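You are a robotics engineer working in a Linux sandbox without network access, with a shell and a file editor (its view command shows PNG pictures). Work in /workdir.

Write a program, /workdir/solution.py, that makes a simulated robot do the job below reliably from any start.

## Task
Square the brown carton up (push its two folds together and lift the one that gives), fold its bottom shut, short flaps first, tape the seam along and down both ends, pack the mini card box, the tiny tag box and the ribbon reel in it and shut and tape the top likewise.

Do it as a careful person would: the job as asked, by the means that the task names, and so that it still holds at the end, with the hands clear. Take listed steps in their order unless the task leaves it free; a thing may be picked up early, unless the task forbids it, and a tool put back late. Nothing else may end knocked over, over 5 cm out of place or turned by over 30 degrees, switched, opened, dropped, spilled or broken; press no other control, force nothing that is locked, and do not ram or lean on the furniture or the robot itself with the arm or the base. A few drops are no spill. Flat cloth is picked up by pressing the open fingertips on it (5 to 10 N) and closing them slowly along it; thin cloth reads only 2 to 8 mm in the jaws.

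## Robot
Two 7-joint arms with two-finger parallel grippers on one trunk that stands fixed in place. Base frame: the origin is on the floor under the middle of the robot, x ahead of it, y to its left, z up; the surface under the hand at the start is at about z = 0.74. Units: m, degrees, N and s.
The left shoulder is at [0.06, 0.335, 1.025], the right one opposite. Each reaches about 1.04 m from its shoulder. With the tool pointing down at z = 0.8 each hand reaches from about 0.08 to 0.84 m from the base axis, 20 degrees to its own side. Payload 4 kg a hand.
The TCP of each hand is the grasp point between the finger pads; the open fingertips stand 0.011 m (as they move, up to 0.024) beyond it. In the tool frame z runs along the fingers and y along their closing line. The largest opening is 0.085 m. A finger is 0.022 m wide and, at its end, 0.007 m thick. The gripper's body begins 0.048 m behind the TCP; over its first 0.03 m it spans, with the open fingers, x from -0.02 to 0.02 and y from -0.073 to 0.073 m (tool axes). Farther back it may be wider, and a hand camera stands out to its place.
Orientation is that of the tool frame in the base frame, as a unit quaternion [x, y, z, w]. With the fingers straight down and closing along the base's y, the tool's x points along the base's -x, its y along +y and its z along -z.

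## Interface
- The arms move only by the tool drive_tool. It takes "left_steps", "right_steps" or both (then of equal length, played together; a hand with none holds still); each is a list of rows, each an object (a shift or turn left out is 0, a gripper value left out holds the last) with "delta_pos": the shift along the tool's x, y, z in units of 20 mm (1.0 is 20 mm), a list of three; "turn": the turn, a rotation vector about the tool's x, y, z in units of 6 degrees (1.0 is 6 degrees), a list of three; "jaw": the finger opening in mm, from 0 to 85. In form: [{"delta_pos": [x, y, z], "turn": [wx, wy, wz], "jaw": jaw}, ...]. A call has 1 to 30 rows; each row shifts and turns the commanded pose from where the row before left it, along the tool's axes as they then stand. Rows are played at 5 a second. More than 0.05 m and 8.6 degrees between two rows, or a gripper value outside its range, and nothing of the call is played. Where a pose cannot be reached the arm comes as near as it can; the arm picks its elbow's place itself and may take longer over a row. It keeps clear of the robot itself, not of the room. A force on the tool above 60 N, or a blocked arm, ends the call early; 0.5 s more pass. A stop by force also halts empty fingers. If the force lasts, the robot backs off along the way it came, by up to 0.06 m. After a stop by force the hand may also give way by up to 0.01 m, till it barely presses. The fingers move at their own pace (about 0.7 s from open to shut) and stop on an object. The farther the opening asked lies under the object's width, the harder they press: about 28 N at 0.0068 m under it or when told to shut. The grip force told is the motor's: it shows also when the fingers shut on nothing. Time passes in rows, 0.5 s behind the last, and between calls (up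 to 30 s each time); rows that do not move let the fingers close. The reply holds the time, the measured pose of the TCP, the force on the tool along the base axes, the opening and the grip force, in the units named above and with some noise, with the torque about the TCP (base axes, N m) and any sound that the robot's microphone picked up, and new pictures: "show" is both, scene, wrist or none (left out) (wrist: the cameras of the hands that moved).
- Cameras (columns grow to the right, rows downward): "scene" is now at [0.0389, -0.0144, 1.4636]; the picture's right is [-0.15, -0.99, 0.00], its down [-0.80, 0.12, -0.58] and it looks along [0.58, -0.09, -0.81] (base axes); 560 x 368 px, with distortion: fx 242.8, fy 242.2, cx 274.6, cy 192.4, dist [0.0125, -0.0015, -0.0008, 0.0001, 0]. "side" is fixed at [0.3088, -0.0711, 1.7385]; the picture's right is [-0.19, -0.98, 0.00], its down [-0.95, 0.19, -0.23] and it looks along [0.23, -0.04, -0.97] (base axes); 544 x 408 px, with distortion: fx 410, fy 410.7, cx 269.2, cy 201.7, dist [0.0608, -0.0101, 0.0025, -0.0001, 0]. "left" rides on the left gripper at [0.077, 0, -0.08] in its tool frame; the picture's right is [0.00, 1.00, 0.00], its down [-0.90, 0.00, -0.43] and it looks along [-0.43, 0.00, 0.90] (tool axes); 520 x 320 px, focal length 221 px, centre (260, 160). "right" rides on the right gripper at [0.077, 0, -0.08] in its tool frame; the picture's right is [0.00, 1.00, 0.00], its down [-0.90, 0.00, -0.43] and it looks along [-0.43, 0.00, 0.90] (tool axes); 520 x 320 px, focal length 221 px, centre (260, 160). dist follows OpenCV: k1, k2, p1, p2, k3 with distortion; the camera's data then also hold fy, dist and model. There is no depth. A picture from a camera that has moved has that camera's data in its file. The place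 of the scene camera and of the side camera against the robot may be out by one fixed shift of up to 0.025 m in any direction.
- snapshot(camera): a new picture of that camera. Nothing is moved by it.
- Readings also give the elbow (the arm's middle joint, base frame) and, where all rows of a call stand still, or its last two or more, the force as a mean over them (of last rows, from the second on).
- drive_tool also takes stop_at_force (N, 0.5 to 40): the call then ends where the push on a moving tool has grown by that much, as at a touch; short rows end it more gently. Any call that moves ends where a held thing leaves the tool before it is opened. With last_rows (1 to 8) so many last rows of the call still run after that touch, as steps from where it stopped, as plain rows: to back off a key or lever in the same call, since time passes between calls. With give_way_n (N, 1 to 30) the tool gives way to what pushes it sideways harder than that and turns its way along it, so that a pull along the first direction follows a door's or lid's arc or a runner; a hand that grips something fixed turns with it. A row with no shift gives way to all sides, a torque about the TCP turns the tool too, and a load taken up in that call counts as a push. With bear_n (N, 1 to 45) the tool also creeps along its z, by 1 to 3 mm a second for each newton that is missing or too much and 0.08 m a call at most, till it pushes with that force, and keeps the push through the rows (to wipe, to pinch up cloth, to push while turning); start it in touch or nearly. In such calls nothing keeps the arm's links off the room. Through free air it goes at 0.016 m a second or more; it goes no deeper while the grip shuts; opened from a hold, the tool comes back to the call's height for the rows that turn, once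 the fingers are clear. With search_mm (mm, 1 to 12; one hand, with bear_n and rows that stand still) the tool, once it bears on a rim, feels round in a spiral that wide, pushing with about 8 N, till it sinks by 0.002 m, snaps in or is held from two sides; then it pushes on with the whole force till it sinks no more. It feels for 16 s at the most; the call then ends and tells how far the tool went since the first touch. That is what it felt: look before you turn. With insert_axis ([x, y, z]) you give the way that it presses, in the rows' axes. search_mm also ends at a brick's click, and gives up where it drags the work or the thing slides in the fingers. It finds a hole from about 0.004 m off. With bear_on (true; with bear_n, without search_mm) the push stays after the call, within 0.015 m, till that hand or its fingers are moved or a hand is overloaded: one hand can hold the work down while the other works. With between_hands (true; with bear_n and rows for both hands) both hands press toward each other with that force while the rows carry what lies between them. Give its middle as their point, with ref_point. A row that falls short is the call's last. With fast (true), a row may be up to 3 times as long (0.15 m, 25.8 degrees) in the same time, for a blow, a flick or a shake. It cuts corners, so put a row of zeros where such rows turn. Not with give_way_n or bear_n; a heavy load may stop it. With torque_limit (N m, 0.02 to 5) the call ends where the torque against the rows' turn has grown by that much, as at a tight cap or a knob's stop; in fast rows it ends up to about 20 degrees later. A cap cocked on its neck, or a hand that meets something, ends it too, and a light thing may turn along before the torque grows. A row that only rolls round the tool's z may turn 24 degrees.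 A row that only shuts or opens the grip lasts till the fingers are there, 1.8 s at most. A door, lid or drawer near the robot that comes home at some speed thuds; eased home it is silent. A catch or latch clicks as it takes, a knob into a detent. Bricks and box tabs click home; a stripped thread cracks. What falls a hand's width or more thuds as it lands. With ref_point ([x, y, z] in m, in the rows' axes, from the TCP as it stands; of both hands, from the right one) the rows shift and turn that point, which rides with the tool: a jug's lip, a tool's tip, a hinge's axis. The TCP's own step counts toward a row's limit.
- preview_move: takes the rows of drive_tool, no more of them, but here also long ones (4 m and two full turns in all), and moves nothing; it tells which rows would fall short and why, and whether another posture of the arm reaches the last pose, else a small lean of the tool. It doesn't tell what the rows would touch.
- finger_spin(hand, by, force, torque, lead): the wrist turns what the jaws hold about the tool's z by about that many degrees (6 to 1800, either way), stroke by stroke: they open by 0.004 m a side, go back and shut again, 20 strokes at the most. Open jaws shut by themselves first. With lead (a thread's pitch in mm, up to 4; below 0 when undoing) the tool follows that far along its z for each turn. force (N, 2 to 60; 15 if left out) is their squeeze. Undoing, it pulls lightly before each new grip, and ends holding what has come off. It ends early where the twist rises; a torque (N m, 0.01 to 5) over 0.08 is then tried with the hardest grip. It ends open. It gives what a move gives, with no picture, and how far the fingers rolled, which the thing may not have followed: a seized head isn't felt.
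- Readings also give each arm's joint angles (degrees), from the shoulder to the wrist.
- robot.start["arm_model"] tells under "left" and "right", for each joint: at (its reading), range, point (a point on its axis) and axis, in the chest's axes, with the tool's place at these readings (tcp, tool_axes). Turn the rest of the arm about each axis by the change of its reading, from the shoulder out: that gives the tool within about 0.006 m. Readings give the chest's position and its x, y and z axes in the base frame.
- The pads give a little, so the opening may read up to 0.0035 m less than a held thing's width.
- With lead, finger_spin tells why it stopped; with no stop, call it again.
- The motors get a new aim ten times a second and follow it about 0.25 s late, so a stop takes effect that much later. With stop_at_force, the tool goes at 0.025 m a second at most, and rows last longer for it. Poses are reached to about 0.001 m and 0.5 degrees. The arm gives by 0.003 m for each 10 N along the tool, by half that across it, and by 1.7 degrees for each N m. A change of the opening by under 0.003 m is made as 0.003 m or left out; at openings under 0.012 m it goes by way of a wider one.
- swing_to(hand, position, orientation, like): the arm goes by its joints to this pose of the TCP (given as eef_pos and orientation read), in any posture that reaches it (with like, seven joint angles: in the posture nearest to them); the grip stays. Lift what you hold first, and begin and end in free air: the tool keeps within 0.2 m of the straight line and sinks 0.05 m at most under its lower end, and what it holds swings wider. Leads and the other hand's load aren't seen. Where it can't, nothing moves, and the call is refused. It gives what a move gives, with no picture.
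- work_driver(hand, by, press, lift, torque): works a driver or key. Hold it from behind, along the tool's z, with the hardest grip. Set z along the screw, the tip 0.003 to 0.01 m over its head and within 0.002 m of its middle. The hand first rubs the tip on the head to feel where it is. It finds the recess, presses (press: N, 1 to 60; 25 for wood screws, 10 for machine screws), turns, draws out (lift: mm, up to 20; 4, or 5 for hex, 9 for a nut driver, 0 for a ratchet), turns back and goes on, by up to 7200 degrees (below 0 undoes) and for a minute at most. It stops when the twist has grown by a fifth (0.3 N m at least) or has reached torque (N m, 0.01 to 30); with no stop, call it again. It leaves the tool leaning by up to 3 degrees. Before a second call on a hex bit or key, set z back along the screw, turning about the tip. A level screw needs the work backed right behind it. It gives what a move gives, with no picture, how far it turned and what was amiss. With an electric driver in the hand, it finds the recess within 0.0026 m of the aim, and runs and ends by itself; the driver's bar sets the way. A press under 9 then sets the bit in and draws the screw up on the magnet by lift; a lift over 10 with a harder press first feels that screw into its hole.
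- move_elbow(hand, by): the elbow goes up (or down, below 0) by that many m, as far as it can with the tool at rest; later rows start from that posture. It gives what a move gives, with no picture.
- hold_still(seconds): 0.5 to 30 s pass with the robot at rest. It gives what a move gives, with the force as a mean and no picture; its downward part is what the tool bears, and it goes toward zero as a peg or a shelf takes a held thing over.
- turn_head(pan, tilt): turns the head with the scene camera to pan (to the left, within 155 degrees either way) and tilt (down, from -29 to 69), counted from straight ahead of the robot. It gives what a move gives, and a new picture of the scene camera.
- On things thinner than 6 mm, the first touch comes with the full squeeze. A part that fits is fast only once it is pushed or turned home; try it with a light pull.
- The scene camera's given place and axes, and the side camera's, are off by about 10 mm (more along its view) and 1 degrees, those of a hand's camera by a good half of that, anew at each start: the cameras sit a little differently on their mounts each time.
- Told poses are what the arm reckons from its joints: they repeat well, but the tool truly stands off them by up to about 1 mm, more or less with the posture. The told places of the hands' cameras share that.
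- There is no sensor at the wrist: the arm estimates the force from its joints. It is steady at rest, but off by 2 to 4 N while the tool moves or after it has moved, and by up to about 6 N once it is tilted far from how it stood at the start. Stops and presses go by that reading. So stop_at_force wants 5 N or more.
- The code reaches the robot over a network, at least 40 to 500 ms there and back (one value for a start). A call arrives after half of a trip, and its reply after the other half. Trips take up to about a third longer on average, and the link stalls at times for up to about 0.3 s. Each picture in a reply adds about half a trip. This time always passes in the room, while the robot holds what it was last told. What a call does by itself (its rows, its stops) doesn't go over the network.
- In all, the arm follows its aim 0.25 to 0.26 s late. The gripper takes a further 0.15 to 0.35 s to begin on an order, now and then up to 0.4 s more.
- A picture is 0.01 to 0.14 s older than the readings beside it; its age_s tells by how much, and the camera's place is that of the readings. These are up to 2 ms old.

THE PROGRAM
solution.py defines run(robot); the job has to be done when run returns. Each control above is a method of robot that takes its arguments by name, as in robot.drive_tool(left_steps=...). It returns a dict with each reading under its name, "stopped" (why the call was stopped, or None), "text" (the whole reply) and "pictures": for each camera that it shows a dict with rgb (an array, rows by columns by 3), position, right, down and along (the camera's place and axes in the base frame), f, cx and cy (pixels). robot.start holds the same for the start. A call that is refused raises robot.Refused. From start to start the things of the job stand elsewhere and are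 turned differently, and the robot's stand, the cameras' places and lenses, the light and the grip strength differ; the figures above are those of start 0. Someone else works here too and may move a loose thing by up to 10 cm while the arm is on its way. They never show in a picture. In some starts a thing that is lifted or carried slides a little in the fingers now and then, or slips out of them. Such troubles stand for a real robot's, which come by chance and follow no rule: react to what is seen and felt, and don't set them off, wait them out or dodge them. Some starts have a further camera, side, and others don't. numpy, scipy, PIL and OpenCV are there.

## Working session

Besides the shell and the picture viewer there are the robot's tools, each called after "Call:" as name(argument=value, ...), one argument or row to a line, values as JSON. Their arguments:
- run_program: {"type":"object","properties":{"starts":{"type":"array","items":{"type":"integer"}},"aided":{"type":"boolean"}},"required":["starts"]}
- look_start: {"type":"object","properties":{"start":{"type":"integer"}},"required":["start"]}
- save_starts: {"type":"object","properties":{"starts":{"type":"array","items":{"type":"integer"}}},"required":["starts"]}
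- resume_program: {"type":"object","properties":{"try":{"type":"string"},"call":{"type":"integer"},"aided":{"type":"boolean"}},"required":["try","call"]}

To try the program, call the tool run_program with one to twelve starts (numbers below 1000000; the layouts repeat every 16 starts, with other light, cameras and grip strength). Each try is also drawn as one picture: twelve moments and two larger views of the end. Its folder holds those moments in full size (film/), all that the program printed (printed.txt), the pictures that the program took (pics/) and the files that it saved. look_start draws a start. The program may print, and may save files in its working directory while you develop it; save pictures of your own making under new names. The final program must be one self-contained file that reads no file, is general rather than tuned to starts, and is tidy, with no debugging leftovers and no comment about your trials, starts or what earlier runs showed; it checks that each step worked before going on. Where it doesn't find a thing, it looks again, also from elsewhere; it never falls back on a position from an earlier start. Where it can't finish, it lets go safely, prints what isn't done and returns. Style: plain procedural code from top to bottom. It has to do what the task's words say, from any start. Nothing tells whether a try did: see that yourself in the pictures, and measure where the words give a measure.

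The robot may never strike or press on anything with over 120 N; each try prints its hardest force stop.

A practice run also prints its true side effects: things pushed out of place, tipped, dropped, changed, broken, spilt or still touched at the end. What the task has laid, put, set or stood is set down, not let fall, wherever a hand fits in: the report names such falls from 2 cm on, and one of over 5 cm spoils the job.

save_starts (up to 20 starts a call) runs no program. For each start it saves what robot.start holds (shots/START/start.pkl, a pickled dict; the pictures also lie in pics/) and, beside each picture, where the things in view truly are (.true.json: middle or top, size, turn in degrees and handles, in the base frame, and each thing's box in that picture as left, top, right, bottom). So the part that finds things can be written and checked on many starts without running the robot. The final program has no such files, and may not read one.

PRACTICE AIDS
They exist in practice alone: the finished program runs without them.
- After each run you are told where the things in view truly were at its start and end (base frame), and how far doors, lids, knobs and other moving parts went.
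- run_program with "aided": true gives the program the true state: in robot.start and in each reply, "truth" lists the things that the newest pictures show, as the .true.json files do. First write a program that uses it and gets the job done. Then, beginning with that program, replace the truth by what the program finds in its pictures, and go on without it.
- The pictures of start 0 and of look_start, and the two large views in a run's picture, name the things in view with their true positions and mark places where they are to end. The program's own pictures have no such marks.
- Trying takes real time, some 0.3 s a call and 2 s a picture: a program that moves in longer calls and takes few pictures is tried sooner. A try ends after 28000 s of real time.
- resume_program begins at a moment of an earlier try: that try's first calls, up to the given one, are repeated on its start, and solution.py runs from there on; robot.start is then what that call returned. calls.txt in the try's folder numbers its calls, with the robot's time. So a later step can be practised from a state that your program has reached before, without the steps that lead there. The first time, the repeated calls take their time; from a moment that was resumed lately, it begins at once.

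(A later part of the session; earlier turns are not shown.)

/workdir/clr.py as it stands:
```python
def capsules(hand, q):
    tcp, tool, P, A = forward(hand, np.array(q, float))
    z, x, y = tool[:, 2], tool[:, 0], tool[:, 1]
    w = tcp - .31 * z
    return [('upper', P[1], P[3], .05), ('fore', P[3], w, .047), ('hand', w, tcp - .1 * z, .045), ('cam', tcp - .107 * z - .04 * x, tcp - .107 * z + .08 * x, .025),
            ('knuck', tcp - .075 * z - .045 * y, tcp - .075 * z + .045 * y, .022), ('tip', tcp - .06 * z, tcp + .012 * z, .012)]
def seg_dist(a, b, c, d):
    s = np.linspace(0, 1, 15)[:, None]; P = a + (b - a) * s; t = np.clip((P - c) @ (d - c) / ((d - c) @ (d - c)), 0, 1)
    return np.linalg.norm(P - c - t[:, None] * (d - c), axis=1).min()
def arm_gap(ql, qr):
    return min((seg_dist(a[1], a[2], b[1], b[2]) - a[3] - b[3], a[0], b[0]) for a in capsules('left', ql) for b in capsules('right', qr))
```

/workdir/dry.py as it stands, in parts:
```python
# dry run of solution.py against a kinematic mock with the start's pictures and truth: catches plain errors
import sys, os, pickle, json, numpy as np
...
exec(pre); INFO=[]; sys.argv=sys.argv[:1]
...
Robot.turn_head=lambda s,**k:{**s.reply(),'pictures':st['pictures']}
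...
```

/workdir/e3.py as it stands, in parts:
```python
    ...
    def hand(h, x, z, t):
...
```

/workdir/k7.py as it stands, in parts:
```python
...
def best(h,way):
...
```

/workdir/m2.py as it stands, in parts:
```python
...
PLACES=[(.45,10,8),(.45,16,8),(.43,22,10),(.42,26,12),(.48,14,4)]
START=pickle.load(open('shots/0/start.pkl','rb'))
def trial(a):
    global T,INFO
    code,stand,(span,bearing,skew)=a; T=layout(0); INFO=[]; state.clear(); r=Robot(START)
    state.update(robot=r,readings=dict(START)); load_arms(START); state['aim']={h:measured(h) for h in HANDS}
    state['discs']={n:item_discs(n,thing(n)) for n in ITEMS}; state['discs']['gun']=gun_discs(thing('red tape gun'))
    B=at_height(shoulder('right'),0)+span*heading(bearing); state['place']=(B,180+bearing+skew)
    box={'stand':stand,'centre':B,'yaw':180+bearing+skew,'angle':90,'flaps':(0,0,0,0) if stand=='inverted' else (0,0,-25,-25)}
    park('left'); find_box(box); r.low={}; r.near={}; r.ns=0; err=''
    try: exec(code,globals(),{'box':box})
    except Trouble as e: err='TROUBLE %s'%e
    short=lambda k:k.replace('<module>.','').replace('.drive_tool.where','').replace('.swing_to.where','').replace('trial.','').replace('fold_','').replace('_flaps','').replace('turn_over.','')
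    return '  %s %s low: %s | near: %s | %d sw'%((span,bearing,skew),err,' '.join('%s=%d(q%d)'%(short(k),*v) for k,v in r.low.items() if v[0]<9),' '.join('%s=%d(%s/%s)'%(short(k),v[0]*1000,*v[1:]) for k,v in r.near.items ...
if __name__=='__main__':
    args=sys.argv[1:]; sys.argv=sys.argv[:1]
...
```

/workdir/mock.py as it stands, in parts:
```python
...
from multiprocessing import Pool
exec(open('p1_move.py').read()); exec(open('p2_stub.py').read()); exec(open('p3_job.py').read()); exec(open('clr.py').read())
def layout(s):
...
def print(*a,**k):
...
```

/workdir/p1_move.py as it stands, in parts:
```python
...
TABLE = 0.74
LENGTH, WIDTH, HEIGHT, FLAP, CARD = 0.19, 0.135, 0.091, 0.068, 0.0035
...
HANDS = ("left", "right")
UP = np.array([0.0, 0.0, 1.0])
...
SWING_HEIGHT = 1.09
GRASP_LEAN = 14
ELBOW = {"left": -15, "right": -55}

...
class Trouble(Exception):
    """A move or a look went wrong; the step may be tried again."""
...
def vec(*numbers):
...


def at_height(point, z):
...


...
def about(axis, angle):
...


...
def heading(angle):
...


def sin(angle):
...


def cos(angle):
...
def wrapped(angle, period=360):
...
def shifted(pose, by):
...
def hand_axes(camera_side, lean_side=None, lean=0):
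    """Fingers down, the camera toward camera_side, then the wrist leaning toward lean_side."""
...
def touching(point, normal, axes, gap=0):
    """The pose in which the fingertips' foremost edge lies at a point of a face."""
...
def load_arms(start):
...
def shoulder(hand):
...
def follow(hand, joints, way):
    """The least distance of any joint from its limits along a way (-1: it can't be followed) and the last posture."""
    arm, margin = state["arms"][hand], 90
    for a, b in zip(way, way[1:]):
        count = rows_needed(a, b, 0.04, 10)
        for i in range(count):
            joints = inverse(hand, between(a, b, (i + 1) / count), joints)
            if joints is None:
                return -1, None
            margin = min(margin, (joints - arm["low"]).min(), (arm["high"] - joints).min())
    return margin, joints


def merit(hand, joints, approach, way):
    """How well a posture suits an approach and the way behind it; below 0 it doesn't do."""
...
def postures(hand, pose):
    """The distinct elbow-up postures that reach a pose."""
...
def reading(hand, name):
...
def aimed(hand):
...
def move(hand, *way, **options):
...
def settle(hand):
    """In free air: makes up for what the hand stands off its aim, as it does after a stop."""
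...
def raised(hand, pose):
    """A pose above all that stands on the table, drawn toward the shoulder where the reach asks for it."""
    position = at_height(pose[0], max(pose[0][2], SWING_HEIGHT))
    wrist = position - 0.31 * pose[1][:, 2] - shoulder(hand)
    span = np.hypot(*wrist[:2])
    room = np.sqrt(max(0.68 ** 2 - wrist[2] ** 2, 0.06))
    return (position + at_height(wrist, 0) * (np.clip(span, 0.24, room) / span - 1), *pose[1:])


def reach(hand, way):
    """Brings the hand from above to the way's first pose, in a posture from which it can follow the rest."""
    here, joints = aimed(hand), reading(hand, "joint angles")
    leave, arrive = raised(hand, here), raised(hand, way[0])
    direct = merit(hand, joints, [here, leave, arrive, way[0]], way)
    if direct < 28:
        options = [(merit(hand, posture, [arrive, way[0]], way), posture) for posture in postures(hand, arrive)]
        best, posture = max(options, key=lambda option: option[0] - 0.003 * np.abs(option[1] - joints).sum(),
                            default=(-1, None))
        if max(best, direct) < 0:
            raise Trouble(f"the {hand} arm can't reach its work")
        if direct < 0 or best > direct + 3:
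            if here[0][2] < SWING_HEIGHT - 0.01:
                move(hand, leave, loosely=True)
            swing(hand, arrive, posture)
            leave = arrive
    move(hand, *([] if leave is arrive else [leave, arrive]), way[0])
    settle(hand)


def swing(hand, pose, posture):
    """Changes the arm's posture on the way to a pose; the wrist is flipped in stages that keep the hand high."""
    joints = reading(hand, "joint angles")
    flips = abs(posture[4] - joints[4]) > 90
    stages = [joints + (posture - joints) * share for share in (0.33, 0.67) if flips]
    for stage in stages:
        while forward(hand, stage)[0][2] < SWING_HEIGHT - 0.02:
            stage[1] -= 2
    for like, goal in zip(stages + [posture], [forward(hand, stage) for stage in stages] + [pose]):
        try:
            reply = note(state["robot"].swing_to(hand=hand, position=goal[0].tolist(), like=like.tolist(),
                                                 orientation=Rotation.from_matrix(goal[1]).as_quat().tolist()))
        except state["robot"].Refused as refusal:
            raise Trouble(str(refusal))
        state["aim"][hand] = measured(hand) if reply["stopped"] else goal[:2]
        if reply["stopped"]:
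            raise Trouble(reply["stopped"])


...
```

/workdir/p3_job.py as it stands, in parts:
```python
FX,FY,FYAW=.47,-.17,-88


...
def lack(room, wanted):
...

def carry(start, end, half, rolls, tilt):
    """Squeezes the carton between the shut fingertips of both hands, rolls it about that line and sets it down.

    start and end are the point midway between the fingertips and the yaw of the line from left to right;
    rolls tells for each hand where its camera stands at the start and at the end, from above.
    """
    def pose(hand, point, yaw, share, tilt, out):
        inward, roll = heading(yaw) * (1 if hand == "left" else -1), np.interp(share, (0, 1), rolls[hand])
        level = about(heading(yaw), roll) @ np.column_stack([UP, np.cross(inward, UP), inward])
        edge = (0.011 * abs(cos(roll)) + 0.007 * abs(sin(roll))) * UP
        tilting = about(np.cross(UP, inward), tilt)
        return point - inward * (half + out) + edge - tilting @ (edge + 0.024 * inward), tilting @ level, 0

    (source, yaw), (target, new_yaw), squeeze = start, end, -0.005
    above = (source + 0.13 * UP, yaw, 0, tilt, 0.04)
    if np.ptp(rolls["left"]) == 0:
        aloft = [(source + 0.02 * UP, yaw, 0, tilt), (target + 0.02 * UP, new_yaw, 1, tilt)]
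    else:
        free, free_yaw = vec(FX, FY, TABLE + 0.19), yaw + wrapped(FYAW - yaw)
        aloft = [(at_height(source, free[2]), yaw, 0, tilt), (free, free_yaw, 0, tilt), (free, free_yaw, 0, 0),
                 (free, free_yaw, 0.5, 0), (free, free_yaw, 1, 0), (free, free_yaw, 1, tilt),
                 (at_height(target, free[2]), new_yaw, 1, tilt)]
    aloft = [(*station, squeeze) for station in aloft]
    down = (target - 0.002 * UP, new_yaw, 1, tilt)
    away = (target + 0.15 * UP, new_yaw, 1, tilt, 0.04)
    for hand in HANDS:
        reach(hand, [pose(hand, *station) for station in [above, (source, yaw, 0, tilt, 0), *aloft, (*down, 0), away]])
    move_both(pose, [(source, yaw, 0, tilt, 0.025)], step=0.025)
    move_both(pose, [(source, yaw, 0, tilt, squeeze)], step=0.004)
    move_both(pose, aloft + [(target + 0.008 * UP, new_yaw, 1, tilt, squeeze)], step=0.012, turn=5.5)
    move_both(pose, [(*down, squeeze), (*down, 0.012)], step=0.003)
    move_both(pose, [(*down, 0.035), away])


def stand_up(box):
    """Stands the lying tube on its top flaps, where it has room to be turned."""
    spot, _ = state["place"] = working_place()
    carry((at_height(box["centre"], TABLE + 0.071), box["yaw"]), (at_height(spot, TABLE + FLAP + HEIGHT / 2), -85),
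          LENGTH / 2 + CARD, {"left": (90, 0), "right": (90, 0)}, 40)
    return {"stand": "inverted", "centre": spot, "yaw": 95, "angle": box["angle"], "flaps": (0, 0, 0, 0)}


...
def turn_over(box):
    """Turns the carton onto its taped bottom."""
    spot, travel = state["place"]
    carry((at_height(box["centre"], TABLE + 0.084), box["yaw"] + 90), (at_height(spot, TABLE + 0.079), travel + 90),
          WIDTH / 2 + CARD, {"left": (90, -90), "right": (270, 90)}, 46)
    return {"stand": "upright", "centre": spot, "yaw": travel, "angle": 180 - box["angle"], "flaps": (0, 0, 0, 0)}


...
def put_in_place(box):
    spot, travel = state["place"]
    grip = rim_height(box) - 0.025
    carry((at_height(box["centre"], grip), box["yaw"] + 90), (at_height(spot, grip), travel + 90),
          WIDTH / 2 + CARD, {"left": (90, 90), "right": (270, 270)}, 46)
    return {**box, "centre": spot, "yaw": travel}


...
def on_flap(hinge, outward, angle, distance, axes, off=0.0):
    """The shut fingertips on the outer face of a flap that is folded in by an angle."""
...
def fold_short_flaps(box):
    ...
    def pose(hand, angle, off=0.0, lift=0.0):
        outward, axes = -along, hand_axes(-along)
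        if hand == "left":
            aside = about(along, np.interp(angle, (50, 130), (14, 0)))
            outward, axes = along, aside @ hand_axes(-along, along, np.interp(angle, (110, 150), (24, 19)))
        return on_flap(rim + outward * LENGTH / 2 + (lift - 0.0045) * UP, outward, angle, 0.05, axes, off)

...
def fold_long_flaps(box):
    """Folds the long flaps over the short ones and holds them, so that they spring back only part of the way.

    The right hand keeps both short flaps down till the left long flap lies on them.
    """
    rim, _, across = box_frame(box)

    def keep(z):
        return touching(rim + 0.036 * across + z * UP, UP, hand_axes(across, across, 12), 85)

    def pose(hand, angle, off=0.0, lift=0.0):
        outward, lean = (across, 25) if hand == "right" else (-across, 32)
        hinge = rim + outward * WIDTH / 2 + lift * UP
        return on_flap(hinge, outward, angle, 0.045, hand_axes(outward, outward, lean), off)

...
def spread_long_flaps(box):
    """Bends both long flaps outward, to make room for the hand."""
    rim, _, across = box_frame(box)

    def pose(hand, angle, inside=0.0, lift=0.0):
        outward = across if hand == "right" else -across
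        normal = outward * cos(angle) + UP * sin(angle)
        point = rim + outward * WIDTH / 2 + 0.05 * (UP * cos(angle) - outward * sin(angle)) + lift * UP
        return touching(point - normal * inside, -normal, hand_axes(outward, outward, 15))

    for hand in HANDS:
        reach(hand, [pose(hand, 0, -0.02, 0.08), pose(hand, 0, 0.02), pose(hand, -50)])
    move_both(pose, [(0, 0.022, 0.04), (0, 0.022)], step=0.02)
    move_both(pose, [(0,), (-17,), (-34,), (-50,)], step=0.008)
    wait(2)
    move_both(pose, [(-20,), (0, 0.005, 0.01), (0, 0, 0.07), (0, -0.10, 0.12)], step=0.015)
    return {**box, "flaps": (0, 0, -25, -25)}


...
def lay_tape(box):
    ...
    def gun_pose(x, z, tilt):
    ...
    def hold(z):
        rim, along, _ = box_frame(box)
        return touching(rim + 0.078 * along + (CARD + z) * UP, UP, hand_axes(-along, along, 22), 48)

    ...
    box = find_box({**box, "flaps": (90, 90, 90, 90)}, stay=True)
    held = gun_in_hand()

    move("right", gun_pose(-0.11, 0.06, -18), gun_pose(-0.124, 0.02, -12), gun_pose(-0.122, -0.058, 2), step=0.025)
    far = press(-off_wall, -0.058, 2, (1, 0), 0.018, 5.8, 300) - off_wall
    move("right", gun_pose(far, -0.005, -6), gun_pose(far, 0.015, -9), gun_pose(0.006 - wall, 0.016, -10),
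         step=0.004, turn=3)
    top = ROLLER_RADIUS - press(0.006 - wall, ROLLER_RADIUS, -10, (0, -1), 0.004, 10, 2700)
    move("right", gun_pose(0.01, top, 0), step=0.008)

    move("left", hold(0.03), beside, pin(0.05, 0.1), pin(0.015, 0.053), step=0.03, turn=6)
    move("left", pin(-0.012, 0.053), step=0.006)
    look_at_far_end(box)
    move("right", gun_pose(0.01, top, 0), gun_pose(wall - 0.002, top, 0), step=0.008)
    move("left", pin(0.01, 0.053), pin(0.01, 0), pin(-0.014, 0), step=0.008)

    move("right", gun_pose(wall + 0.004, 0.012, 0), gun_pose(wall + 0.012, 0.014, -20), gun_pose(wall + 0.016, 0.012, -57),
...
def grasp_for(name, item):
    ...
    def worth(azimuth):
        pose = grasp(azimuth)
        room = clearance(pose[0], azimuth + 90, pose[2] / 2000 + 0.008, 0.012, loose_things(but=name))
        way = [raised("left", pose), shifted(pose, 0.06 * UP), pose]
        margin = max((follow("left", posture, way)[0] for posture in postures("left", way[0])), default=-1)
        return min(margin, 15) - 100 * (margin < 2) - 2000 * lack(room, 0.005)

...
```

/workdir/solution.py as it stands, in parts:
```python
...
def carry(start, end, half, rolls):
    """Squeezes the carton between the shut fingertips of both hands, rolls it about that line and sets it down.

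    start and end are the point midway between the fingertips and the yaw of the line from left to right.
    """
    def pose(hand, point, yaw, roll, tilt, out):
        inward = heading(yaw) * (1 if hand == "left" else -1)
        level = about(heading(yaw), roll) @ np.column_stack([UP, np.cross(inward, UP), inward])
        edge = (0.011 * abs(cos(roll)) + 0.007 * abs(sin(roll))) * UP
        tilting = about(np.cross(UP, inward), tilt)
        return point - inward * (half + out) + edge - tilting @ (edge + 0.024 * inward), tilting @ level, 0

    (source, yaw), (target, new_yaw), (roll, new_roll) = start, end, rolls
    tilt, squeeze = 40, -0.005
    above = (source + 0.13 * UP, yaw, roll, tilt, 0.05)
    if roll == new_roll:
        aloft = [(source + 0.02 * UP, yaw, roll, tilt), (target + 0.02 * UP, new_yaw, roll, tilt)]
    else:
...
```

```bash
cd /workdir && cat > tmp/k.py <<'EOF'
import sys
src=open('m2.py').read(); exec(src[:src.index('def trial')])
def job(a):
    global FX,FY,FYAW,reach,move_both
    FX,FY,FYAW,tilt,rolls=a; load_arms(START); out={h:[] for h in HANDS}; fam=[]
    def reach(hand,way):
        ar=raised(hand,way[0]); m,f=max([(follow(hand,q,[ar]+way)[0],q[5]>0) for q in postures(hand,ar)] or [(-1,0)]); out[hand].append(m); fam.append('+' if f else '-')
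    move_both=lambda *a,**k:None
    for span,bearing,skew in PLACES[:4]:
        B=at_height(shoulder('right'),0)+span*heading(bearing); y=180+bearing+skew
        carry((at_height(B,TABLE+.084),y+90),(at_height(B,TABLE+.079),y+90),WIDTH/2+CARD,{'left':rolls[:2],'right':rolls[2:]},tilt)
    return round(np.mean(np.minimum(np.minimum(out['left'],out['right']),12)),1),a,np.round(out['left']).tolist(),np.round(out['right']).tolist(),''.join(fam)
if __name__=='__main__':
    with Pool(2) as p: R=p.map(job,list(itertools.product((.47,.52),(-.15,),(-88,-76),(40,50),((90,-90,270,90),(-90,90,90,270),(-90,90,-90,90),(-90,-270,-90,-270)))))
    for r in sorted(R)[::-1][:8]: print(*r)
EOF
time python3 tmp/k.py
```

```text
9.4 (0.52, -0.15, -76, 40, (90, -90, 270, 90)) [26.0, 25.0, 11.0, 5.0] [11.0, 11.0, 11.0, 9.0] -+-+-+++
9.3 (0.47, -0.15, -76, 50, (-90, 90, 90, 270)) [14.0, 14.0, 17.0, 14.0] [8.0, 9.0, 10.0, 10.0] ++++++++
9.1 (0.47, -0.15, -88, 40, (90, -90, 270, 90)) [10.0, 19.0, 11.0, 5.0] [11.0, 11.0, 11.0, 9.0] -+-+-+++
8.7 (0.52, -0.15, -88, 40, (90, -90, 270, 90)) [8.0, 17.0, 11.0, 5.0] [11.0, 11.0, 11.0, 9.0] -+-+-+++
7.3 (0.52, -0.15, -76, 50, (-90, 90, 90, 270)) [16.0, 16.0, 20.0, 14.0] [6.0, 7.0, 8.0, 8.0] ++++++++
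6.4 (0.47, -0.15, -76, 40, (90, -90, 270, 90)) [17.0, -1.0, 11.0, 5.0] [11.0, 11.0, 11.0, 9.0] -+++-+++
5.1 (0.47, -0.15, -76, 50, (-90, 90, -90, 90)) [14.0, 14.0, 17.0, 14.0] [7.0, 6.0, 5.0, 3.0] ++++++++
5.0 (0.52, -0.15, -88, 40, (-90, -270, -90, -270)) [0.0, 17.0, 10.0, -1.0] [11.0, 11.0, 11.0, 9.0] ++++++++
real	0m18.996s
user	0m36.851s
sys	0m0.071s
```

```bash
cd /workdir && python3 - <<'EOF'
s=open('p3_job.py').read()
s=s.replace("FX,FY,FYAW=.47,-.17,-88\n","")
s=s.replace("free, free_yaw = vec(FX, FY, TABLE + 0.19), yaw + wrapped(FYAW - yaw)","free, free_yaw = vec(0.47, -0.16, TABLE + 0.19), new_yaw + wrapped(-88 - new_yaw) / 2")
s=s.replace('{"left": (90, -90), "right": (270, 90)}, 46)','{"left": (-90, 90), "right": (90, 270)}, 48)').replace('{"left": (90, 90), "right": (270, 270)}, 46)','{"left": (90, 90), "right": (270, 270)}, 48)')
s=s.replace("above = (source + 0.13 * UP, yaw, 0, tilt, 0.04)","above = (source + 0.13 * UP, yaw, 0, tilt + 10, 0.055)").replace("away = (target + 0.15 * UP, new_yaw, 1, tilt, 0.04)","away = (target + 0.15 * UP, new_yaw, 1, tilt + 10, 0.055)")
s=s.replace("aside = about(along, np.interp(angle, (50, 130), (14, 0)))","aside = about(along, np.interp(angle, (50, 130), (22, 6)))")
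s=s.replace('''        outward, axes = -along, hand_axes(-along)
        if hand == "left":''','''        outward, axes = -along, hand_axes(-along)
        if hand == "left":''')
s=s.replace("return touching(rim + 0.078 * along + (CARD + z) * UP, UP, hand_axes(-along, along, 22), 48)","return touching(rim + 0.078 * along + (CARD + z) * UP, UP, hand_axes(-along, along, HL), 48)")
s="HL=22\n"+s
open('p3_job.py','w').write(s)
EOF
python3 m2.py "find_box(turn_over(box))" "find_box(put_in_place(box))@upright" "find_box(fold_long_flaps(find_box(fold_short_flaps(box))))@inverted,upright" "find_box(spread_long_flaps(box))@upright" | cut -c1-250
```

```text
find_box(turn_over(box)) inverted
  (0.45, 10, 8)  low: carry:r=7(q7) find_box.park.reach:r=0(q6) | near:  | 3 sw
  (0.45, 16, 8)  low: find_box.park.reach:r=1(q6) | near:  | 3 sw
  (0.43, 22, 10)  low: find_box.park.reach:r=1(q6) | near:  | 5 sw
  (0.42, 26, 12)  low: carry:l=5(q4) find_box.park.reach:r=0(q6) | near:  | 4 sw
  (0.48, 14, 4)  low: carry:r=7(q7) find_box.park.reach:r=2(q6) | near:  | 3 sw
find_box(put_in_place(box)) upright
  (0.45, 10, 8)  low:  | near:  | 3 sw
  (0.45, 16, 8)  low:  | near:  | 2 sw
  (0.43, 22, 10)  low:  | near:  | 2 sw
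  (0.42, 26, 12)  low: put_in_place.carry:l=5(q4) | near:  | 3 sw
  (0.48, 14, 4)  low:  | near:  | 3 sw
find_box(fold_long_flaps(find_box(fold_short_flaps(box)))) inverted
  (0.45, 10, 8)  low:  | near: short.reach=16(hand/upper) short.reach.swing=13(hand/upper) short=-15(cam/cam) long=10(cam/cam) | 5 sw
  (0.45, 16, 8)  low:  | near: short.reach=17(hand/upper) short.reach.swing=14(hand/upper) short=-15(cam/cam) long=10(cam/cam) | 5 sw
  (0.43, 22, 10)  low: long.reach:l=8(q7) long:l=5(q7) | near: short.reach=11(hand/upper) short=-15(cam/cam) long=10(cam/cam) | 3 sw
  (0.42, 26, 12)  low: find_box.reach:l=-1(q0) long.reach:l=5(q7) long:l=-1(q0) | near: short.reach=3(hand/upper) short=-15(cam/cam) long=10(cam/cam) | 2 sw
  (0.48, 14, 4)  low:  | near: short.reach=27(hand/upper) short.reach.swing=22(hand/upper) short=-15(cam/cam) long=10(cam/cam) | 5 sw
find_box(fold_long_flaps(find_box(fold_short_flaps(box)))) upright
  (0.45, 10, 8)  low:  | near: short.reach=21(hand/upper) short.reach.swing=18(hand/upper) short=-15(cam/cam) long=10(cam/cam) | 5 sw
  (0.45, 16, 8)  low:  | near: short.reach=23(hand/upper) short.reach.swing=20(hand/upper) short=-15(cam/cam) long=10(cam/cam) | 5 sw
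  (0.43, 22, 10)  low:  | near: short.reach=15(hand/upper) short.reach.swing=12(cam/upper) short=-15(cam/cam) long=10(cam/cam) | 5 sw
  (0.42, 26, 12)  low: find_box.reach:l=-1(q0) long.reach:l=0(q7) | near: short.reach=8(hand/upper) short=-15(cam/cam) long=10(cam/cam) | 2 sw
  (0.48, 14, 4)  low:  | near: short=-15(cam/cam) long=10(cam/cam) | 5 sw
find_box(spread_long_flaps(box)) upright
  (0.45, 10, 8)  low:  | near: spread_long=12(cam/cam) | 2 sw
  (0.45, 16, 8)  low:  | near: spread_long=12(cam/cam) | 2 sw
  (0.43, 22, 10)  low: spread_long.reach:l=1(q7) spread_long:l=0(q7) find_box.reach:l=-1(q0) | near: spread_long=11(cam/cam) | 1 sw
  (0.42, 26, 12)  low: spread_long.reach:l=7(q7) spread_long:l=6(q7) find_box.reach:l=3(q7) | near: spread_long=11(cam/cam) | 1 sw
  (0.48, 14, 4)  low:  | near: spread_long=12(cam/cam) | 2 sw
```

```bash
cd /workdir && python3 - <<'EOF'
s=open('p3_job.py').read()
s=s.replace('''        outward, lean = (across, 25) if hand == "right" else (-across, 32)
        hinge = rim + outward * WIDTH / 2 + lift * UP
        return on_flap(hinge, outward, angle, 0.045, hand_axes(outward, outward, lean), off)''','''        outward = across if hand == "right" else -across
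        axes = hand_axes(across, across, 25) if hand == "right" else hand_axes(-along, -across, 34)
        return on_flap(rim + outward * WIDTH / 2 + lift * UP, outward, angle, 0.045, axes, off)''')
s=s.replace('''    The right hand keeps both short flaps down till the left long flap lies on them.
    """
    rim, _, across''','''    The right hand keeps both short flaps down till the left long flap lies on them.
    """
    rim, along, across''')
s=s.replace('''to make room for the hand."""
    rim, _, across''','''to make room for the hand."""
    rim, along, across''')
s=s.replace("return touching(point - normal * inside, -normal, hand_axes(outward, outward, 15))",'''return touching(point - normal * inside, -normal, hand_axes(across if hand == "right" else -along, outward, 15))''')
open('p3_job.py','w').write(s)
EOF
for e in -55 -72; do python3 m2.py "ELBOW['right']=$e;find_box(fold_long_flaps(find_box(fold_short_flaps(box))))" "ELBOW['right']=$e;take_gun();lay_tape(find_box(box));put_gun_back()" | sed 's/short=-1[0-9](cam.cam)//' | cut -c1-220; done;  python3 m2.py "find_box(spread_long_flaps(box))@upright"
```

```text
ELBOW['right']=-55;find_box(fold_long_flaps(find_box(fold_short_flaps(box)))) inverted
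  (0.45, 10, 8)  low:  | near: short.reach=16(hand/upper) short.reach.swing=13(hand/upper)  long=0(knuck/cam) | 3 sw
  (0.45, 16, 8)  low:  | near: short.reach=17(hand/upper) short.reach.swing=14(hand/upper)  long=0(knuck/cam) | 3 sw
  (0.43, 22, 10)  low:  | near: short.reach=11(hand/upper)  long=0(knuck/cam) | 1 sw
  (0.42, 26, 12)  low:  | near: short.reach=3(hand/upper)  long=0(knuck/cam) | 1 sw
  (0.48, 14, 4)  low:  | near: short.reach=27(hand/upper) short.reach.swing=22(hand/upper)  long=0(knuck/cam) | 3 sw
ELBOW['right']=-55;take_gun();lay_tape(find_box(box));put_gun_back() inverted
  (0.45, 10, 8) TROUBLE the left arm can't reach its work low:  | near:  | 0 sw
  (0.45, 16, 8)  low: lay_tape:r=8(q6) put_gun_back:r=8(q6) | near: lay_tape=15(fore/upper) lay_tape.press=9(hand/upper) | 1 sw
  (0.43, 22, 10)  low: lay_tape:r=8(q6) put_gun_back:r=8(q6) | near: lay_tape=13(fore/upper) lay_tape.press=3(hand/upper) | 0 sw
  (0.42, 26, 12)  low: lay_tape:r=8(q6) put_gun_back:r=8(q6) | near: lay_tape=-6(hand/upper) lay_tape.press=-4(hand/upper) | 0 sw
  (0.48, 14, 4)  low: lay_tape:r=2(q6) lay_tape.press:r=4(q6) put_gun_back:r=8(q6) | near: lay_tape.press=20(hand/upper) | 1 sw
ELBOW['right']=-72;find_box(fold_long_flaps(find_box(fold_short_flaps(box)))) inverted
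  (0.45, 10, 8)  low:  | near: short.reach.swing=22(cam/upper) short.reach=28(hand/upper)  long=0(knuck/cam) | 4 sw
  (0.45, 16, 8)  low:  | near: short.reach.swing=22(cam/upper) short.reach=28(hand/upper)  long=0(knuck/cam) | 4 sw
  (0.43, 22, 10)  low:  | near: short.reach=16(hand/upper)  long=0(knuck/cam) | 1 sw
  (0.42, 26, 12)  low:  | near: short.reach=7(cam/upper)  long=0(knuck/cam) | 1 sw
  (0.48, 14, 4)  low: find_box.park.reach:r=8(q6) | near: short.reach.swing=27(hand/upper)  long=0(knuck/cam) | 4 sw
ELBOW['right']=-72;take_gun();lay_tape(find_box(box));put_gun_back() inverted
  (0.45, 10, 8) TROUBLE the left arm can't reach its work low:  | near:  | 0 sw
  (0.45, 16, 8)  low:  | near: lay_tape=23(fore/upper) lay_tape.press=16(hand/upper) | 1 sw
  (0.43, 22, 10)  low:  | near: lay_tape=23(fore/upper) lay_tape.press=11(hand/upper) | 0 sw
  (0.42, 26, 12)  low:  | near: lay_tape=1(hand/upper) lay_tape.press=3(hand/upper) | 0 sw
  (0.48, 14, 4)  low: lay_tape:r=3(q6) lay_tape.press:r=5(q6) | near: lay_tape.press=24(hand/upper) | 1 sw
find_box(spread_long_flaps(box)) upright
  (0.45, 10, 8)  low:  | near: spread_long=14(knuck/cam) | 0 sw
  (0.45, 16, 8)  low:  | near: spread_long=14(knuck/cam) | 0 sw
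  (0.43, 22, 10)  low:  | near: spread_long=14(knuck/cam) | 0 sw
  (0.42, 26, 12)  low:  | near: spread_long=14(knuck/cam) | 0 sw
  (0.48, 14, 4)  low:  | near: spread_long=13(knuck/cam) | 2 sw
```

```bash
cd /workdir && python3 - <<'EOF'
s=open('p3_job.py').read()
s=s.replace("HL=22\n","")
s=s.replace("return touching(rim + 0.078 * along + (CARD + z) * UP, UP, hand_axes(-along, along, HL), 48)",'''back = heading(box["yaw"] - 35)
        return touching(rim + 0.07 * along + (CARD + z) * UP, UP, hand_axes(-back, back, 24), 56)''')
s=s.replace("hand_axes(-along, -across, 34)","hand_axes(-along, -across, 40)").replace("hand_axes(across, across, 12), 85)","hand_axes(across, across, 14), 85)")
s=s.replace("gun_pose(0.01, top, 0)","gun_pose(0, top, 0)")
s=s.replace("aside = about(along, np.interp(angle, (50, 130), (22, 6)))","aside = about(along, np.interp(angle, (50, 130), (28, 7)))")
open('p3_job.py','w').write(s)
s=open('p1_move.py').read()
s=s.replace('"right": -55}','"right": -65}')
open('p1_move.py','w').write(s)
EOF
python3 m2.py "find_box(fold_long_flaps(find_box(fold_short_flaps(box))));take_gun();lay_tape(find_box(box));put_gun_back()@inverted,upright" | sed 's/short=-[0-9]*(cam.cam)//' | cut -c1-220; python3 mock.py 2>&1 | grep -v '^(' | sed -E 's/fold_short_flaps=-[0-9]*\(cam.cam\)//; s/_flaps//g; s/fold_//g; s/[a-z_.]*=[2-4][0-9]\([a-z/]*\) ?//g; s/spread_long=1[0-9].knuck.cam.//; s/long=1[0-9].knuck.cam.//; s/sq .*B/B/' | tr -s ' \n' | paste - - - | cut -c1-330
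```

```text
find_box(fold_long_flaps(find_box(fold_short_flaps(box))));take_gun();lay_tape(find_box(box));put_gun_back() inverted
  (0.45, 10, 8)  low: lay_tape:r=8(q6) | near: short.reach.swing=27(cam/upper)  long=16(knuck/cam) | 4 sw
  (0.45, 16, 8)  low:  | near: short.reach.swing=27(cam/upper)  long=16(knuck/cam) | 4 sw
  (0.43, 22, 10)  low:  | near: short.reach=28(hand/upper) short.reach.swing=20(cam/upper)  long=16(knuck/cam) | 4 sw
  (0.42, 26, 12)  low:  | near: short.reach=13(cam/upper)  long=16(knuck/cam) | 1 sw
  (0.48, 14, 4)  low: lay_tape:r=2(q6) lay_tape.press:r=5(q6) | near:  long=16(knuck/cam) | 5 sw
find_box(fold_long_flaps(find_box(fold_short_flaps(box))));take_gun();lay_tape(find_box(box));put_gun_back() upright
  (0.45, 10, 8)  low:  | near: short.reach.swing=29(cam/upper)  long=15(knuck/cam) | 5 sw
  (0.45, 16, 8)  low:  | near:  long=15(knuck/cam) | 4 sw
  (0.43, 22, 10)  low:  | near: short.reach.swing=21(cam/upper)  long=15(knuck/cam) | 9 sw
  (0.42, 26, 12)  low:  | near: short.reach=25(hand/upper)  long=15(knuck/cam) | 3 sw
  (0.48, 14, 4)  low:  | near:  long=15(knuck/cam) | 5 sw
0 t=923 B [ 0.49 -0.21] 204	 low: stand_up.carry.reach:r=0(q5) stand_up.carry:r=0(q5) turn_over.carry.reach:r=2(q6)	 near: | 39 swings
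1 t=912 B [ 0.49 -0.21] 204	 low: park.reach:r=6(q6) stand_up.carry.reach:r=0(q7) stand_up.carry:r=0(q7) turn_over.carry.reach:r=2(q6)	 near: | 35 swings
2 t=930 B [ 0.48 -0.18] 208	 low: stand_up.carry:r=7(q5) turn_over.carry.reach:r=3(q6)	 near: | 41 swings
3 t=948 B [ 0.49 -0.21] 204	 low: turn_over.carry.reach:r=2(q6)	 near: | 35 swings
4 t=956 B [ 0.49 -0.21] 204	 low: turn_over.carry.reach:r=2(q6)	 near: | 35 swings
5 t=941 B [ 0.49 -0.21] 204	 low: park.reach:r=7(q6) turn_over.carry.reach:r=2(q6)	 near: | 33 swings
6 t=951 B [ 0.5 -0.21] 204	 low: park.reach:r=6(q6) stand_up.carry.reach:r=7(q6) stand_up.carry:r=4(q7) lay_tape:r=7(q6) turn_over.carry.reach:r=1(q6)	 near: | 36 swings
7 t=920 B [ 0.45 -0.12] 216	 low: stand_up.carry.reach:r=0(q7) stand_up.carry:r=0(q7) turn_over.carry.reach:r=4(q6) turn_over.carry:l=4(q4)	 near: | 32 swings
8 t=935 B [ 0.47 -0.14] 214	 low: park.reach:r=7(q6) lay_tape:r=7(q6) turn_over.carry.reach:r=4(q6)	 near: | 39 swings
9 t=962 B [ 0.49 -0.21] 204	 low: stand_up.carry.reach:r=0(q5) stand_up.carry:r=0(q5) turn_over.carry.reach:r=2(q6)	 near: | 42 swings
10 t=942 B [ 0.45 -0.19] 212	 low: park.reach:r=7(q6) stand_up.carry:r=0(q7) turn_over.carry.reach:r=3(q6)	 near: short.reach=19(hand/upper) short.reach.swing=12(cam/upper) | 31 swings
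11 t=959 B [ 0.49 -0.21] 204	 low: park.reach:r=7(q6) turn_over.carry.reach:r=2(q6)	 near: | 40 swings
12 t=962 B [ 0.49 -0.21] 204	 low: park.reach:r=7(q6) slide_flat.reach:l=7(q5) stand_up.carry.reach:r=0(q5) stand_up.carry:r=0(q5) turn_over.carry.reach:r=2(q6)	 near: | 48 swings
13 t=920 B [ 0.49 -0.21] 204	 low: turn_over.carry.reach:r=2(q6)	 near: | 35 swings
14 t=953 B [ 0.5 -0.21] 204	 low: park.reach:r=7(q6) lay_tape:r=7(q6) turn_over.carry.reach:r=2(q6)	 near: | 41 swings
15 t=941 B [ 0.49 -0.21] 204	 low: turn_over.carry.reach:r=2(q6)	 near: | 33 swings
```

```bash
cd /workdir && sed -i 's/yaw, 0, tilt + 10, 0.055)/yaw, 0, tilt, 0.045)/; s/new_yaw, 1, tilt + 10, 0.055)/new_yaw, 1, tilt, 0.045)/' p3_job.py && sed -i 's/max(0.68 \*\* 2/max(0.645 ** 2/' p1_move.py && cat > mk_all.sh <<'EOF'
python3 mock.py 2>&1 | grep -v '^(' | sed -E 's/fold_short_flaps=-[0-9]*\(cam.cam\)//; s/_flaps//g; s/fold_//g; s/[a-z_.]*=[2-4][0-9]\([a-z/]*\) ?//g; s/spread_long=1[0-9].knuck.cam.//; s/long=1[0-9].knuck.cam.//; s/sq .*B/B/; s/[a-z_.]*:[lr]=[67].q.. ?//g' | tr -s ' \n' | paste - - - | cut -c1-330
EOF
bash mk_all.sh
```

```text
0 t=924 B [ 0.49 -0.21] 204	 low: park.reach:r=3(q6) stand_up.carry.reach:r=0(q5) stand_up.carry:r=0(q5) turn_over.carry:r=5(q7)	 near: | 38 swings
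1 t=919 B [ 0.49 -0.21] 204	 low: park.reach:r=3(q6) stand_up.carry.reach:r=1(q5) stand_up.carry:r=0(q5) turn_over.carry:r=5(q7)	 near: | 39 swings
2 t=925 B [ 0.48 -0.18] 208	 low: park.reach:r=3(q6) 	 near: | 39 swings
3 t=944 B [ 0.49 -0.21] 204	 low: park.reach:r=3(q6) turn_over.carry:r=5(q7)	 near: | 34 swings
4 t=952 B [ 0.49 -0.21] 204	 low: park.reach:r=3(q6) turn_over.carry:r=5(q7)	 near: | 32 swings
5 t=935 B [ 0.49 -0.21] 204	 low: park.reach:r=3(q6) turn_over.carry:r=5(q7)	 near: | 30 swings
6 t=947 B [ 0.5 -0.21] 204	 low: park.reach:r=2(q6) stand_up.carry:r=4(q7) turn_over.carry:r=4(q7)	 near: | 35 swings
7 t=921 B [ 0.45 -0.12] 216	 low: park.reach:r=4(q6) stand_up.carry.reach:r=0(q7) stand_up.carry:r=0(q7) turn_over.carry:l=5(q4)	 near: | 33 swings
8 t=931 B [ 0.47 -0.14] 214	 low: park.reach:r=3(q6) 	 near: | 38 swings
9 t=959 B [ 0.49 -0.21] 204	 low: park.reach:r=3(q6) stand_up.carry.reach:r=0(q5) stand_up.carry:r=0(q5) turn_over.carry:r=5(q7)	 near: | 40 swings
10 t=941 B [ 0.45 -0.19] 212	 low: park.reach:r=1(q6) stand_up.carry:r=1(q5) 	 near: short.reach=19(hand/upper) short.reach.swing=12(cam/upper) | 33 swings
11 t=953 B [ 0.49 -0.21] 204	 low: park.reach:r=3(q6) turn_over.carry:r=5(q7)	 near: | 37 swings
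12 t=954 B [ 0.49 -0.21] 204	 low: park.reach:r=3(q6) stand_up.carry.reach:r=0(q5) stand_up.carry:r=0(q5) turn_over.carry:r=5(q7)	 near: | 45 swings
13 t=917 B [ 0.49 -0.21] 204	 low: park.reach:r=3(q6) turn_over.carry:r=5(q7)	 near: | 34 swings
14 t=948 B [ 0.5 -0.21] 204	 low: park.reach:r=2(q6) turn_over.carry:r=4(q7)	 near: | 39 swings
15 t=937 B [ 0.49 -0.21] 204	 low: park.reach:r=3(q6) turn_over.carry:r=5(q7)	 near: | 32 swings
```

```bash
cd /workdir && python3 - <<'EOF'
s=open('p1_move.py').read()
s=s.replace('''def reach(hand, way):''','''def ease(hand, way):
    """The merit of the posture that suits a way best."""
    arrive = raised(hand, way[0])
    return max((merit(hand, posture, [arrive, way[0]], way) for posture in postures(hand, arrive)), default=-1)


def reach(hand, way):''')
open('p1_move.py','w').write(s)
s=open('p3_job.py').read()
s=s.replace('''def carry(start, end, half, rolls, tilt):''','def carry(start, end, half, roll, tilt):')
s=s.replace('''    start and end are the point midway between the fingertips and the yaw of the line from left to right;
    rolls tells for each hand where its camera stands at the start and at the end, from above.
    """
    def pose(hand, point, yaw, share, tilt, out):
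        inward, roll = heading(yaw) * (1 if hand == "left" else -1), np.interp(share, (0, 1), rolls[hand])
        level = about(heading(yaw), roll) @ np.column_stack([UP, np.cross(inward, UP), inward])
        edge = (0.011 * abs(cos(roll)) + 0.007 * abs(sin(roll))) * UP
''','''    start and end are the point midway between the fingertips and the yaw of the line from left to right.
    """
    def pose(hand, point, yaw, share, tilt, out):
        inward, rolled = heading(yaw) * (1 if hand == "left" else -1), first_roll[hand] + share * roll
        level = about(heading(yaw), rolled) @ np.column_stack([UP, np.cross(inward, UP), inward])
        edge = (0.011 * abs(cos(rolled)) + 0.007 * abs(sin(rolled))) * UP
''')
s=s.replace('''tilting @ level, 0

    (source, yaw), (target, new_yaw), squeeze = start, end, -0.005
''','''tilting @ level, 0

    def whole_way(hand, rolled):
        first_roll[hand] = rolled
        return [pose(hand, *station) for station in [above, (source, yaw, 0, tilt, 0), *aloft, (*down, 0), away]]

    (source, yaw), (target, new_yaw), squeeze, first_roll = start, end, -0.005, {}
''')
s=s.replace('''    if np.ptp(rolls["left"]) == 0:''','    if roll == 0:')
s=s.replace('''        reach(hand, [pose(hand, *station) for station in [above, (source, yaw, 0, tilt, 0), *aloft, (*down, 0), away]])
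''','''        reach(hand, whole_way(hand, max((90, -90), key=lambda rolled: ease(hand, whole_way(hand, rolled)))))
''')
s=s.replace('{"left": (90, 0), "right": (90, 0)}, 40)','-90, 40)').replace('{"left": (-90, 90), "right": (90, 270)}, 48)','180, 48)').replace('{"left": (90, 90), "right": (270, 270)}, 48)','0, 48)')
s=s.replace('''        way = [raised("left", pose), shifted(pose, 0.06 * UP), pose]
        margin = max((follow("left", posture, way)[0] for posture in postures("left", way[0])), default=-1)
        return min(margin, 15) - 100 * (margin < 2) - 2000 * lack(room, 0.005)''','''        comfort = ease("left", [shifted(pose, 0.06 * UP), pose])
        return min(comfort, 24) - 100 * (comfort < 2) - 2000 * lack(room, 0.005)''')
open('p3_job.py','w').write(s)
EOF
bash mk_all.sh | sed 's/park.reach:r=[1-5](q6)//' ; ./mk.sh p1_move.py p2_stub.py p3_job.py devlog.py devtruth.py && python3 dry.py
```

```text
0 t=907 B [ 0.49 -0.21] 204	 low: park.reach:r=0(q6) turn_over.carry:r=4(q2)	 near: | 27 swings
1 t=902 B [ 0.49 -0.21] 204	 low: park.reach:r=0(q6) turn_over.carry:r=4(q7)	 near: | 28 swings
2 t=908 B [ 0.48 -0.18] 208	 low: park.reach:r=0(q6) turn_over.carry:r=4(q7)	 near: | 27 swings
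3 t=934 B [ 0.49 -0.21] 204	 low: park.reach:r=0(q6) turn_over.carry:r=4(q2)	 near: | 29 swings
4 t=942 B [ 0.49 -0.21] 204	 low: park.reach:r=0(q6) turn_over.carry:r=4(q7)	 near: | 27 swings
5 t=924 B [ 0.49 -0.21] 204	 low: park.reach:r=0(q6) turn_over.carry:r=4(q2)	 near: | 25 swings
6 t=936 B [ 0.5 -0.21] 204	 low: park.reach:r=0(q6) turn_over.carry:r=4(q2)	 near: | 30 swings
7 t=478 BLE the left arm can't reach its work in ['turn_over', 'carry', 'reach']	 low: 	 near: | 11 swings
8 t=483 BLE the left arm can't reach its work in ['turn_over', 'carry', 'reach']	 low: 	 near: | 12 swings
9 t=942 B [ 0.49 -0.21] 204	 low: park.reach:r=0(q6) turn_over.carry:r=4(q2)	 near: | 29 swings
10 t=925 B [ 0.45 -0.19] 212	 low:  	 near: short.reach=19(hand/upper) short.reach.swing=12(cam/upper) | 23 swings
11 t=943 B [ 0.49 -0.21] 204	 low: park.reach:r=0(q6) turn_over.carry:r=4(q2)	 near: | 32 swings
12 t=937 B [ 0.49 -0.21] 204	 low: park.reach:r=0(q6) turn_over.carry:r=4(q2)	 near: | 34 swings
13 t=906 B [ 0.49 -0.21] 204	 low: park.reach:r=0(q6) turn_over.carry:r=4(q2)	 near: | 29 swings
14 t=937 B [ 0.5 -0.21] 204	 low: park.reach:r=0(q6) turn_over.carry:r=4(q2)	 near: | 34 swings
15 t=927 B [ 0.49 -0.21] 204	 low: park.reach:r=0(q6) turn_over.carry:r=4(q7)	 near: | 27 swings
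  File "<string>", line 946, in run
  File "<string>", line 1057, in find_box
Trouble: stand

>> END real 4 s card [0.633, 0.079, 0.756] y9 t0 | tag [0.503, 0.1, 0.754] y144 t0 | reel [0.764, 0.078, 0.753] y-167 t0 | tape [0.538, -0.52, 0.769] y5 t0 
```

```bash
cd /workdir && python3 - <<'EOF'
s=open('p1_move.py').read()
i=s.index('def ease('); j=s.index('def swing(')
s=s[:i]+'''def best_posture(hand, way):
    """The merit of the posture that suits a way best, and that posture (None: the arm goes on as it stands)."""
    here, joints = aimed(hand), reading(hand, "joint angles")
    arrive = raised(hand, way[0])
    direct = merit(hand, joints, [here, raised(hand, here), arrive, way[0]], way)
    options = [(direct + 3 * (direct >= 0), direct, None)]
    if direct < 28:
        for posture in postures(hand, arrive):
            worth = merit(hand, posture, [arrive, way[0]], way)
            options.append((worth - 0.002 * np.abs(posture - joints).sum() * (worth > 2), worth, posture))
    return max(options, key=lambda option: option[0])[1:]


def reach(hand, way):
    """Brings the hand from above to the way's first pose, in a posture from which it can follow the rest."""
    worth, posture = best_posture(hand, way)
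    leave, arrive = raised(hand, aimed(hand)), raised(hand, way[0])
    if worth < 0:
        raise Trouble(f"the {hand} arm can't reach its work")
    if posture is None:
        move(hand, leave, arrive, way[0])
    else:
        if aimed(hand)[0][2] < SWING_HEIGHT - 0.01:
            move(hand, leave, loosely=True)
        swing(hand, arrive, posture)
        move(hand, way[0])
    settle(hand)


'''+s[j:]
s=s.replace('''            margin = min(margin, (joints - arm["low"]).min(), (arm["high"] - joints).min())''','''            margin = min(margin, (joints - arm["low"]).min(), (arm["high"] - joints).min(), LOWEST_ELBOW - joints[1])''')
s=s.replace('ELBOW = {"left": -15, "right": -65}','ELBOW = {"left": -15, "right": -65}  # joint 3, as it suits the work\nLOWEST_ELBOW = 108  # joint 2, beyond which the elbow comes near the table')
open('p1_move.py','w').write(s)
s=open('p3_job.py').read()
i=s.index('def carry('); j=s.index('def stand_up')
s=s[:i]+'''def carry(start, end, half, rolls, tilt):
    """Squeezes the carton between the shut fingertips of both hands, rolls it about that line and sets it down.

    start and end are the point midway between the fingertips and the yaw of the line from left to right.
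    Of the rolls, the one that suits the wrists is taken.
    """
    def tip(hand, first, roll, point, yaw, share, tilt, out):
        inward, rolled = heading(yaw) * (1 if hand == "left" else -1), first + share * roll
        level = about(heading(yaw), rolled) @ np.column_stack([UP, np.cross(inward, UP), inward])
        edge = (0.011 * abs(cos(rolled)) + 0.007 * abs(sin(rolled))) * UP
        tilting = about(np.cross(UP, inward), tilt)
        return point - inward * (half + out) + edge - tilting @ (edge + 0.024 * inward), tilting @ level, 0

    def pose(hand, *station):
        return tip(hand, plans[roll][hand][1], roll, *station)

    (source, yaw), (target, new_yaw), squeeze = start, end, -0.005
    if rolls == (0,):
        aloft = [(source + 0.02 * UP, yaw, 0, tilt), (target + 0.02 * UP, new_yaw, 1, tilt)]
    else:
        free, free_yaw = vec(0.47, -0.16, TABLE + 0.19), new_yaw + wrapped(-88 - new_yaw) / 2
        aloft = [(at_height(source, free[2]), yaw, 0, tilt), (free, free_yaw, 0, tilt), (free, free_yaw, 0, 0),
                 (free, free_yaw, 0.5, 0), (free, free_yaw, 1, 0), (free, free_yaw, 1, tilt),
                 (at_height(target, free[2]), new_yaw, 1, tilt)]
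    aloft = [(*station, squeeze) for station in aloft]
    down, away = (target - 0.002 * UP, new_yaw, 1, tilt), (target + 0.15 * UP, new_yaw, 1, tilt, 0.045)
    whole = [(source + 0.13 * UP, yaw, 0, tilt, 0.045), (source, yaw, 0, tilt, 0), *aloft, (*down, 0), away]
    plans = {roll: {hand: max((best_posture(hand, [tip(hand, first, roll, *station) for station in whole])[0], first)
                              for first in (90, -90)) for hand in HANDS} for roll in rolls}
    roll = max(rolls, key=lambda roll: min(plans[roll].values()))
    for hand in HANDS:
        reach(hand, [pose(hand, *station) for station in whole])
    move_both(pose, [(source, yaw, 0, tilt, 0.025)], step=0.025)
    move_both(pose, [(source, yaw, 0, tilt, squeeze)], step=0.004)
    move_both(pose, aloft + [(target + 0.008 * UP, new_yaw, 1, tilt, squeeze)], step=0.012, turn=5.5)
    move_both(pose, [(*down, squeeze), (*down, 0.012)], step=0.003)
    move_both(pose, [(*down, 0.035), away])


'''+s[j:]
s=s.replace("LENGTH / 2 + CARD, -90, 40)","LENGTH / 2 + CARD, (-90,), 40)").replace("WIDTH / 2 + CARD, 180, 48)","WIDTH / 2 + CARD, (180, -180), 44)").replace("WIDTH / 2 + CARD, 0, 48)","WIDTH / 2 + CARD, (0,), 48)")
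s=s.replace('comfort = ease("left", [shifted(pose, 0.06 * UP), pose])','comfort = best_posture("left", [shifted(pose, 0.06 * UP), pose])[0]')
open('p3_job.py','w').write(s)
EOF
bash mk_all.sh | sed 's/park.reach:r=[0-5](q6)//'
```

```text
0 t=912 B [ 0.49 -0.21] 204	 low: 	 near: | 29 swings
1 t=907 B [ 0.49 -0.21] 204	 low: 	 near: | 30 swings
2 t=912 B [ 0.48 -0.18] 208	 low: 	 near: | 29 swings
3 t=939 B [ 0.49 -0.21] 204	 low: 	 near: | 31 swings
4 t=947 B [ 0.49 -0.21] 204	 low: 	 near: | 29 swings
5 t=929 B [ 0.49 -0.21] 204	 low: 	 near: | 27 swings
6 t=941 B [ 0.5 -0.21] 204	 low: 	 near: | 32 swings
7 t=917 B [ 0.45 -0.12] 216	 low: turn_over.carry:l=3(q4)	 near: | 29 swings
8 t=929 B [ 0.47 -0.14] 214	 low: turn_over.carry:l=-1(q0)	 near: | 32 swings
9 t=947 B [ 0.49 -0.21] 204	 low: 	 near: | 31 swings
10 t=518 BLE the right arm can't reach its work in ['turn_over', 'carry', 'reach']	 low: 	 near: short.reach=19(hand/upper) short.reach.swing=12(cam/upper) | 14 swings
11 t=948 B [ 0.49 -0.21] 204	 low: 	 near: | 34 swings
12 t=942 B [ 0.49 -0.21] 204	 low: 	 near: | 36 swings
13 t=911 B [ 0.49 -0.21] 204	 low: 	 near: | 31 swings
14 t=943 B [ 0.5 -0.21] 204	 low: 	 near: | 36 swings
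15 t=940 B [ 0.49 -0.21] 204	 low: 	 near: | 30 swings
```

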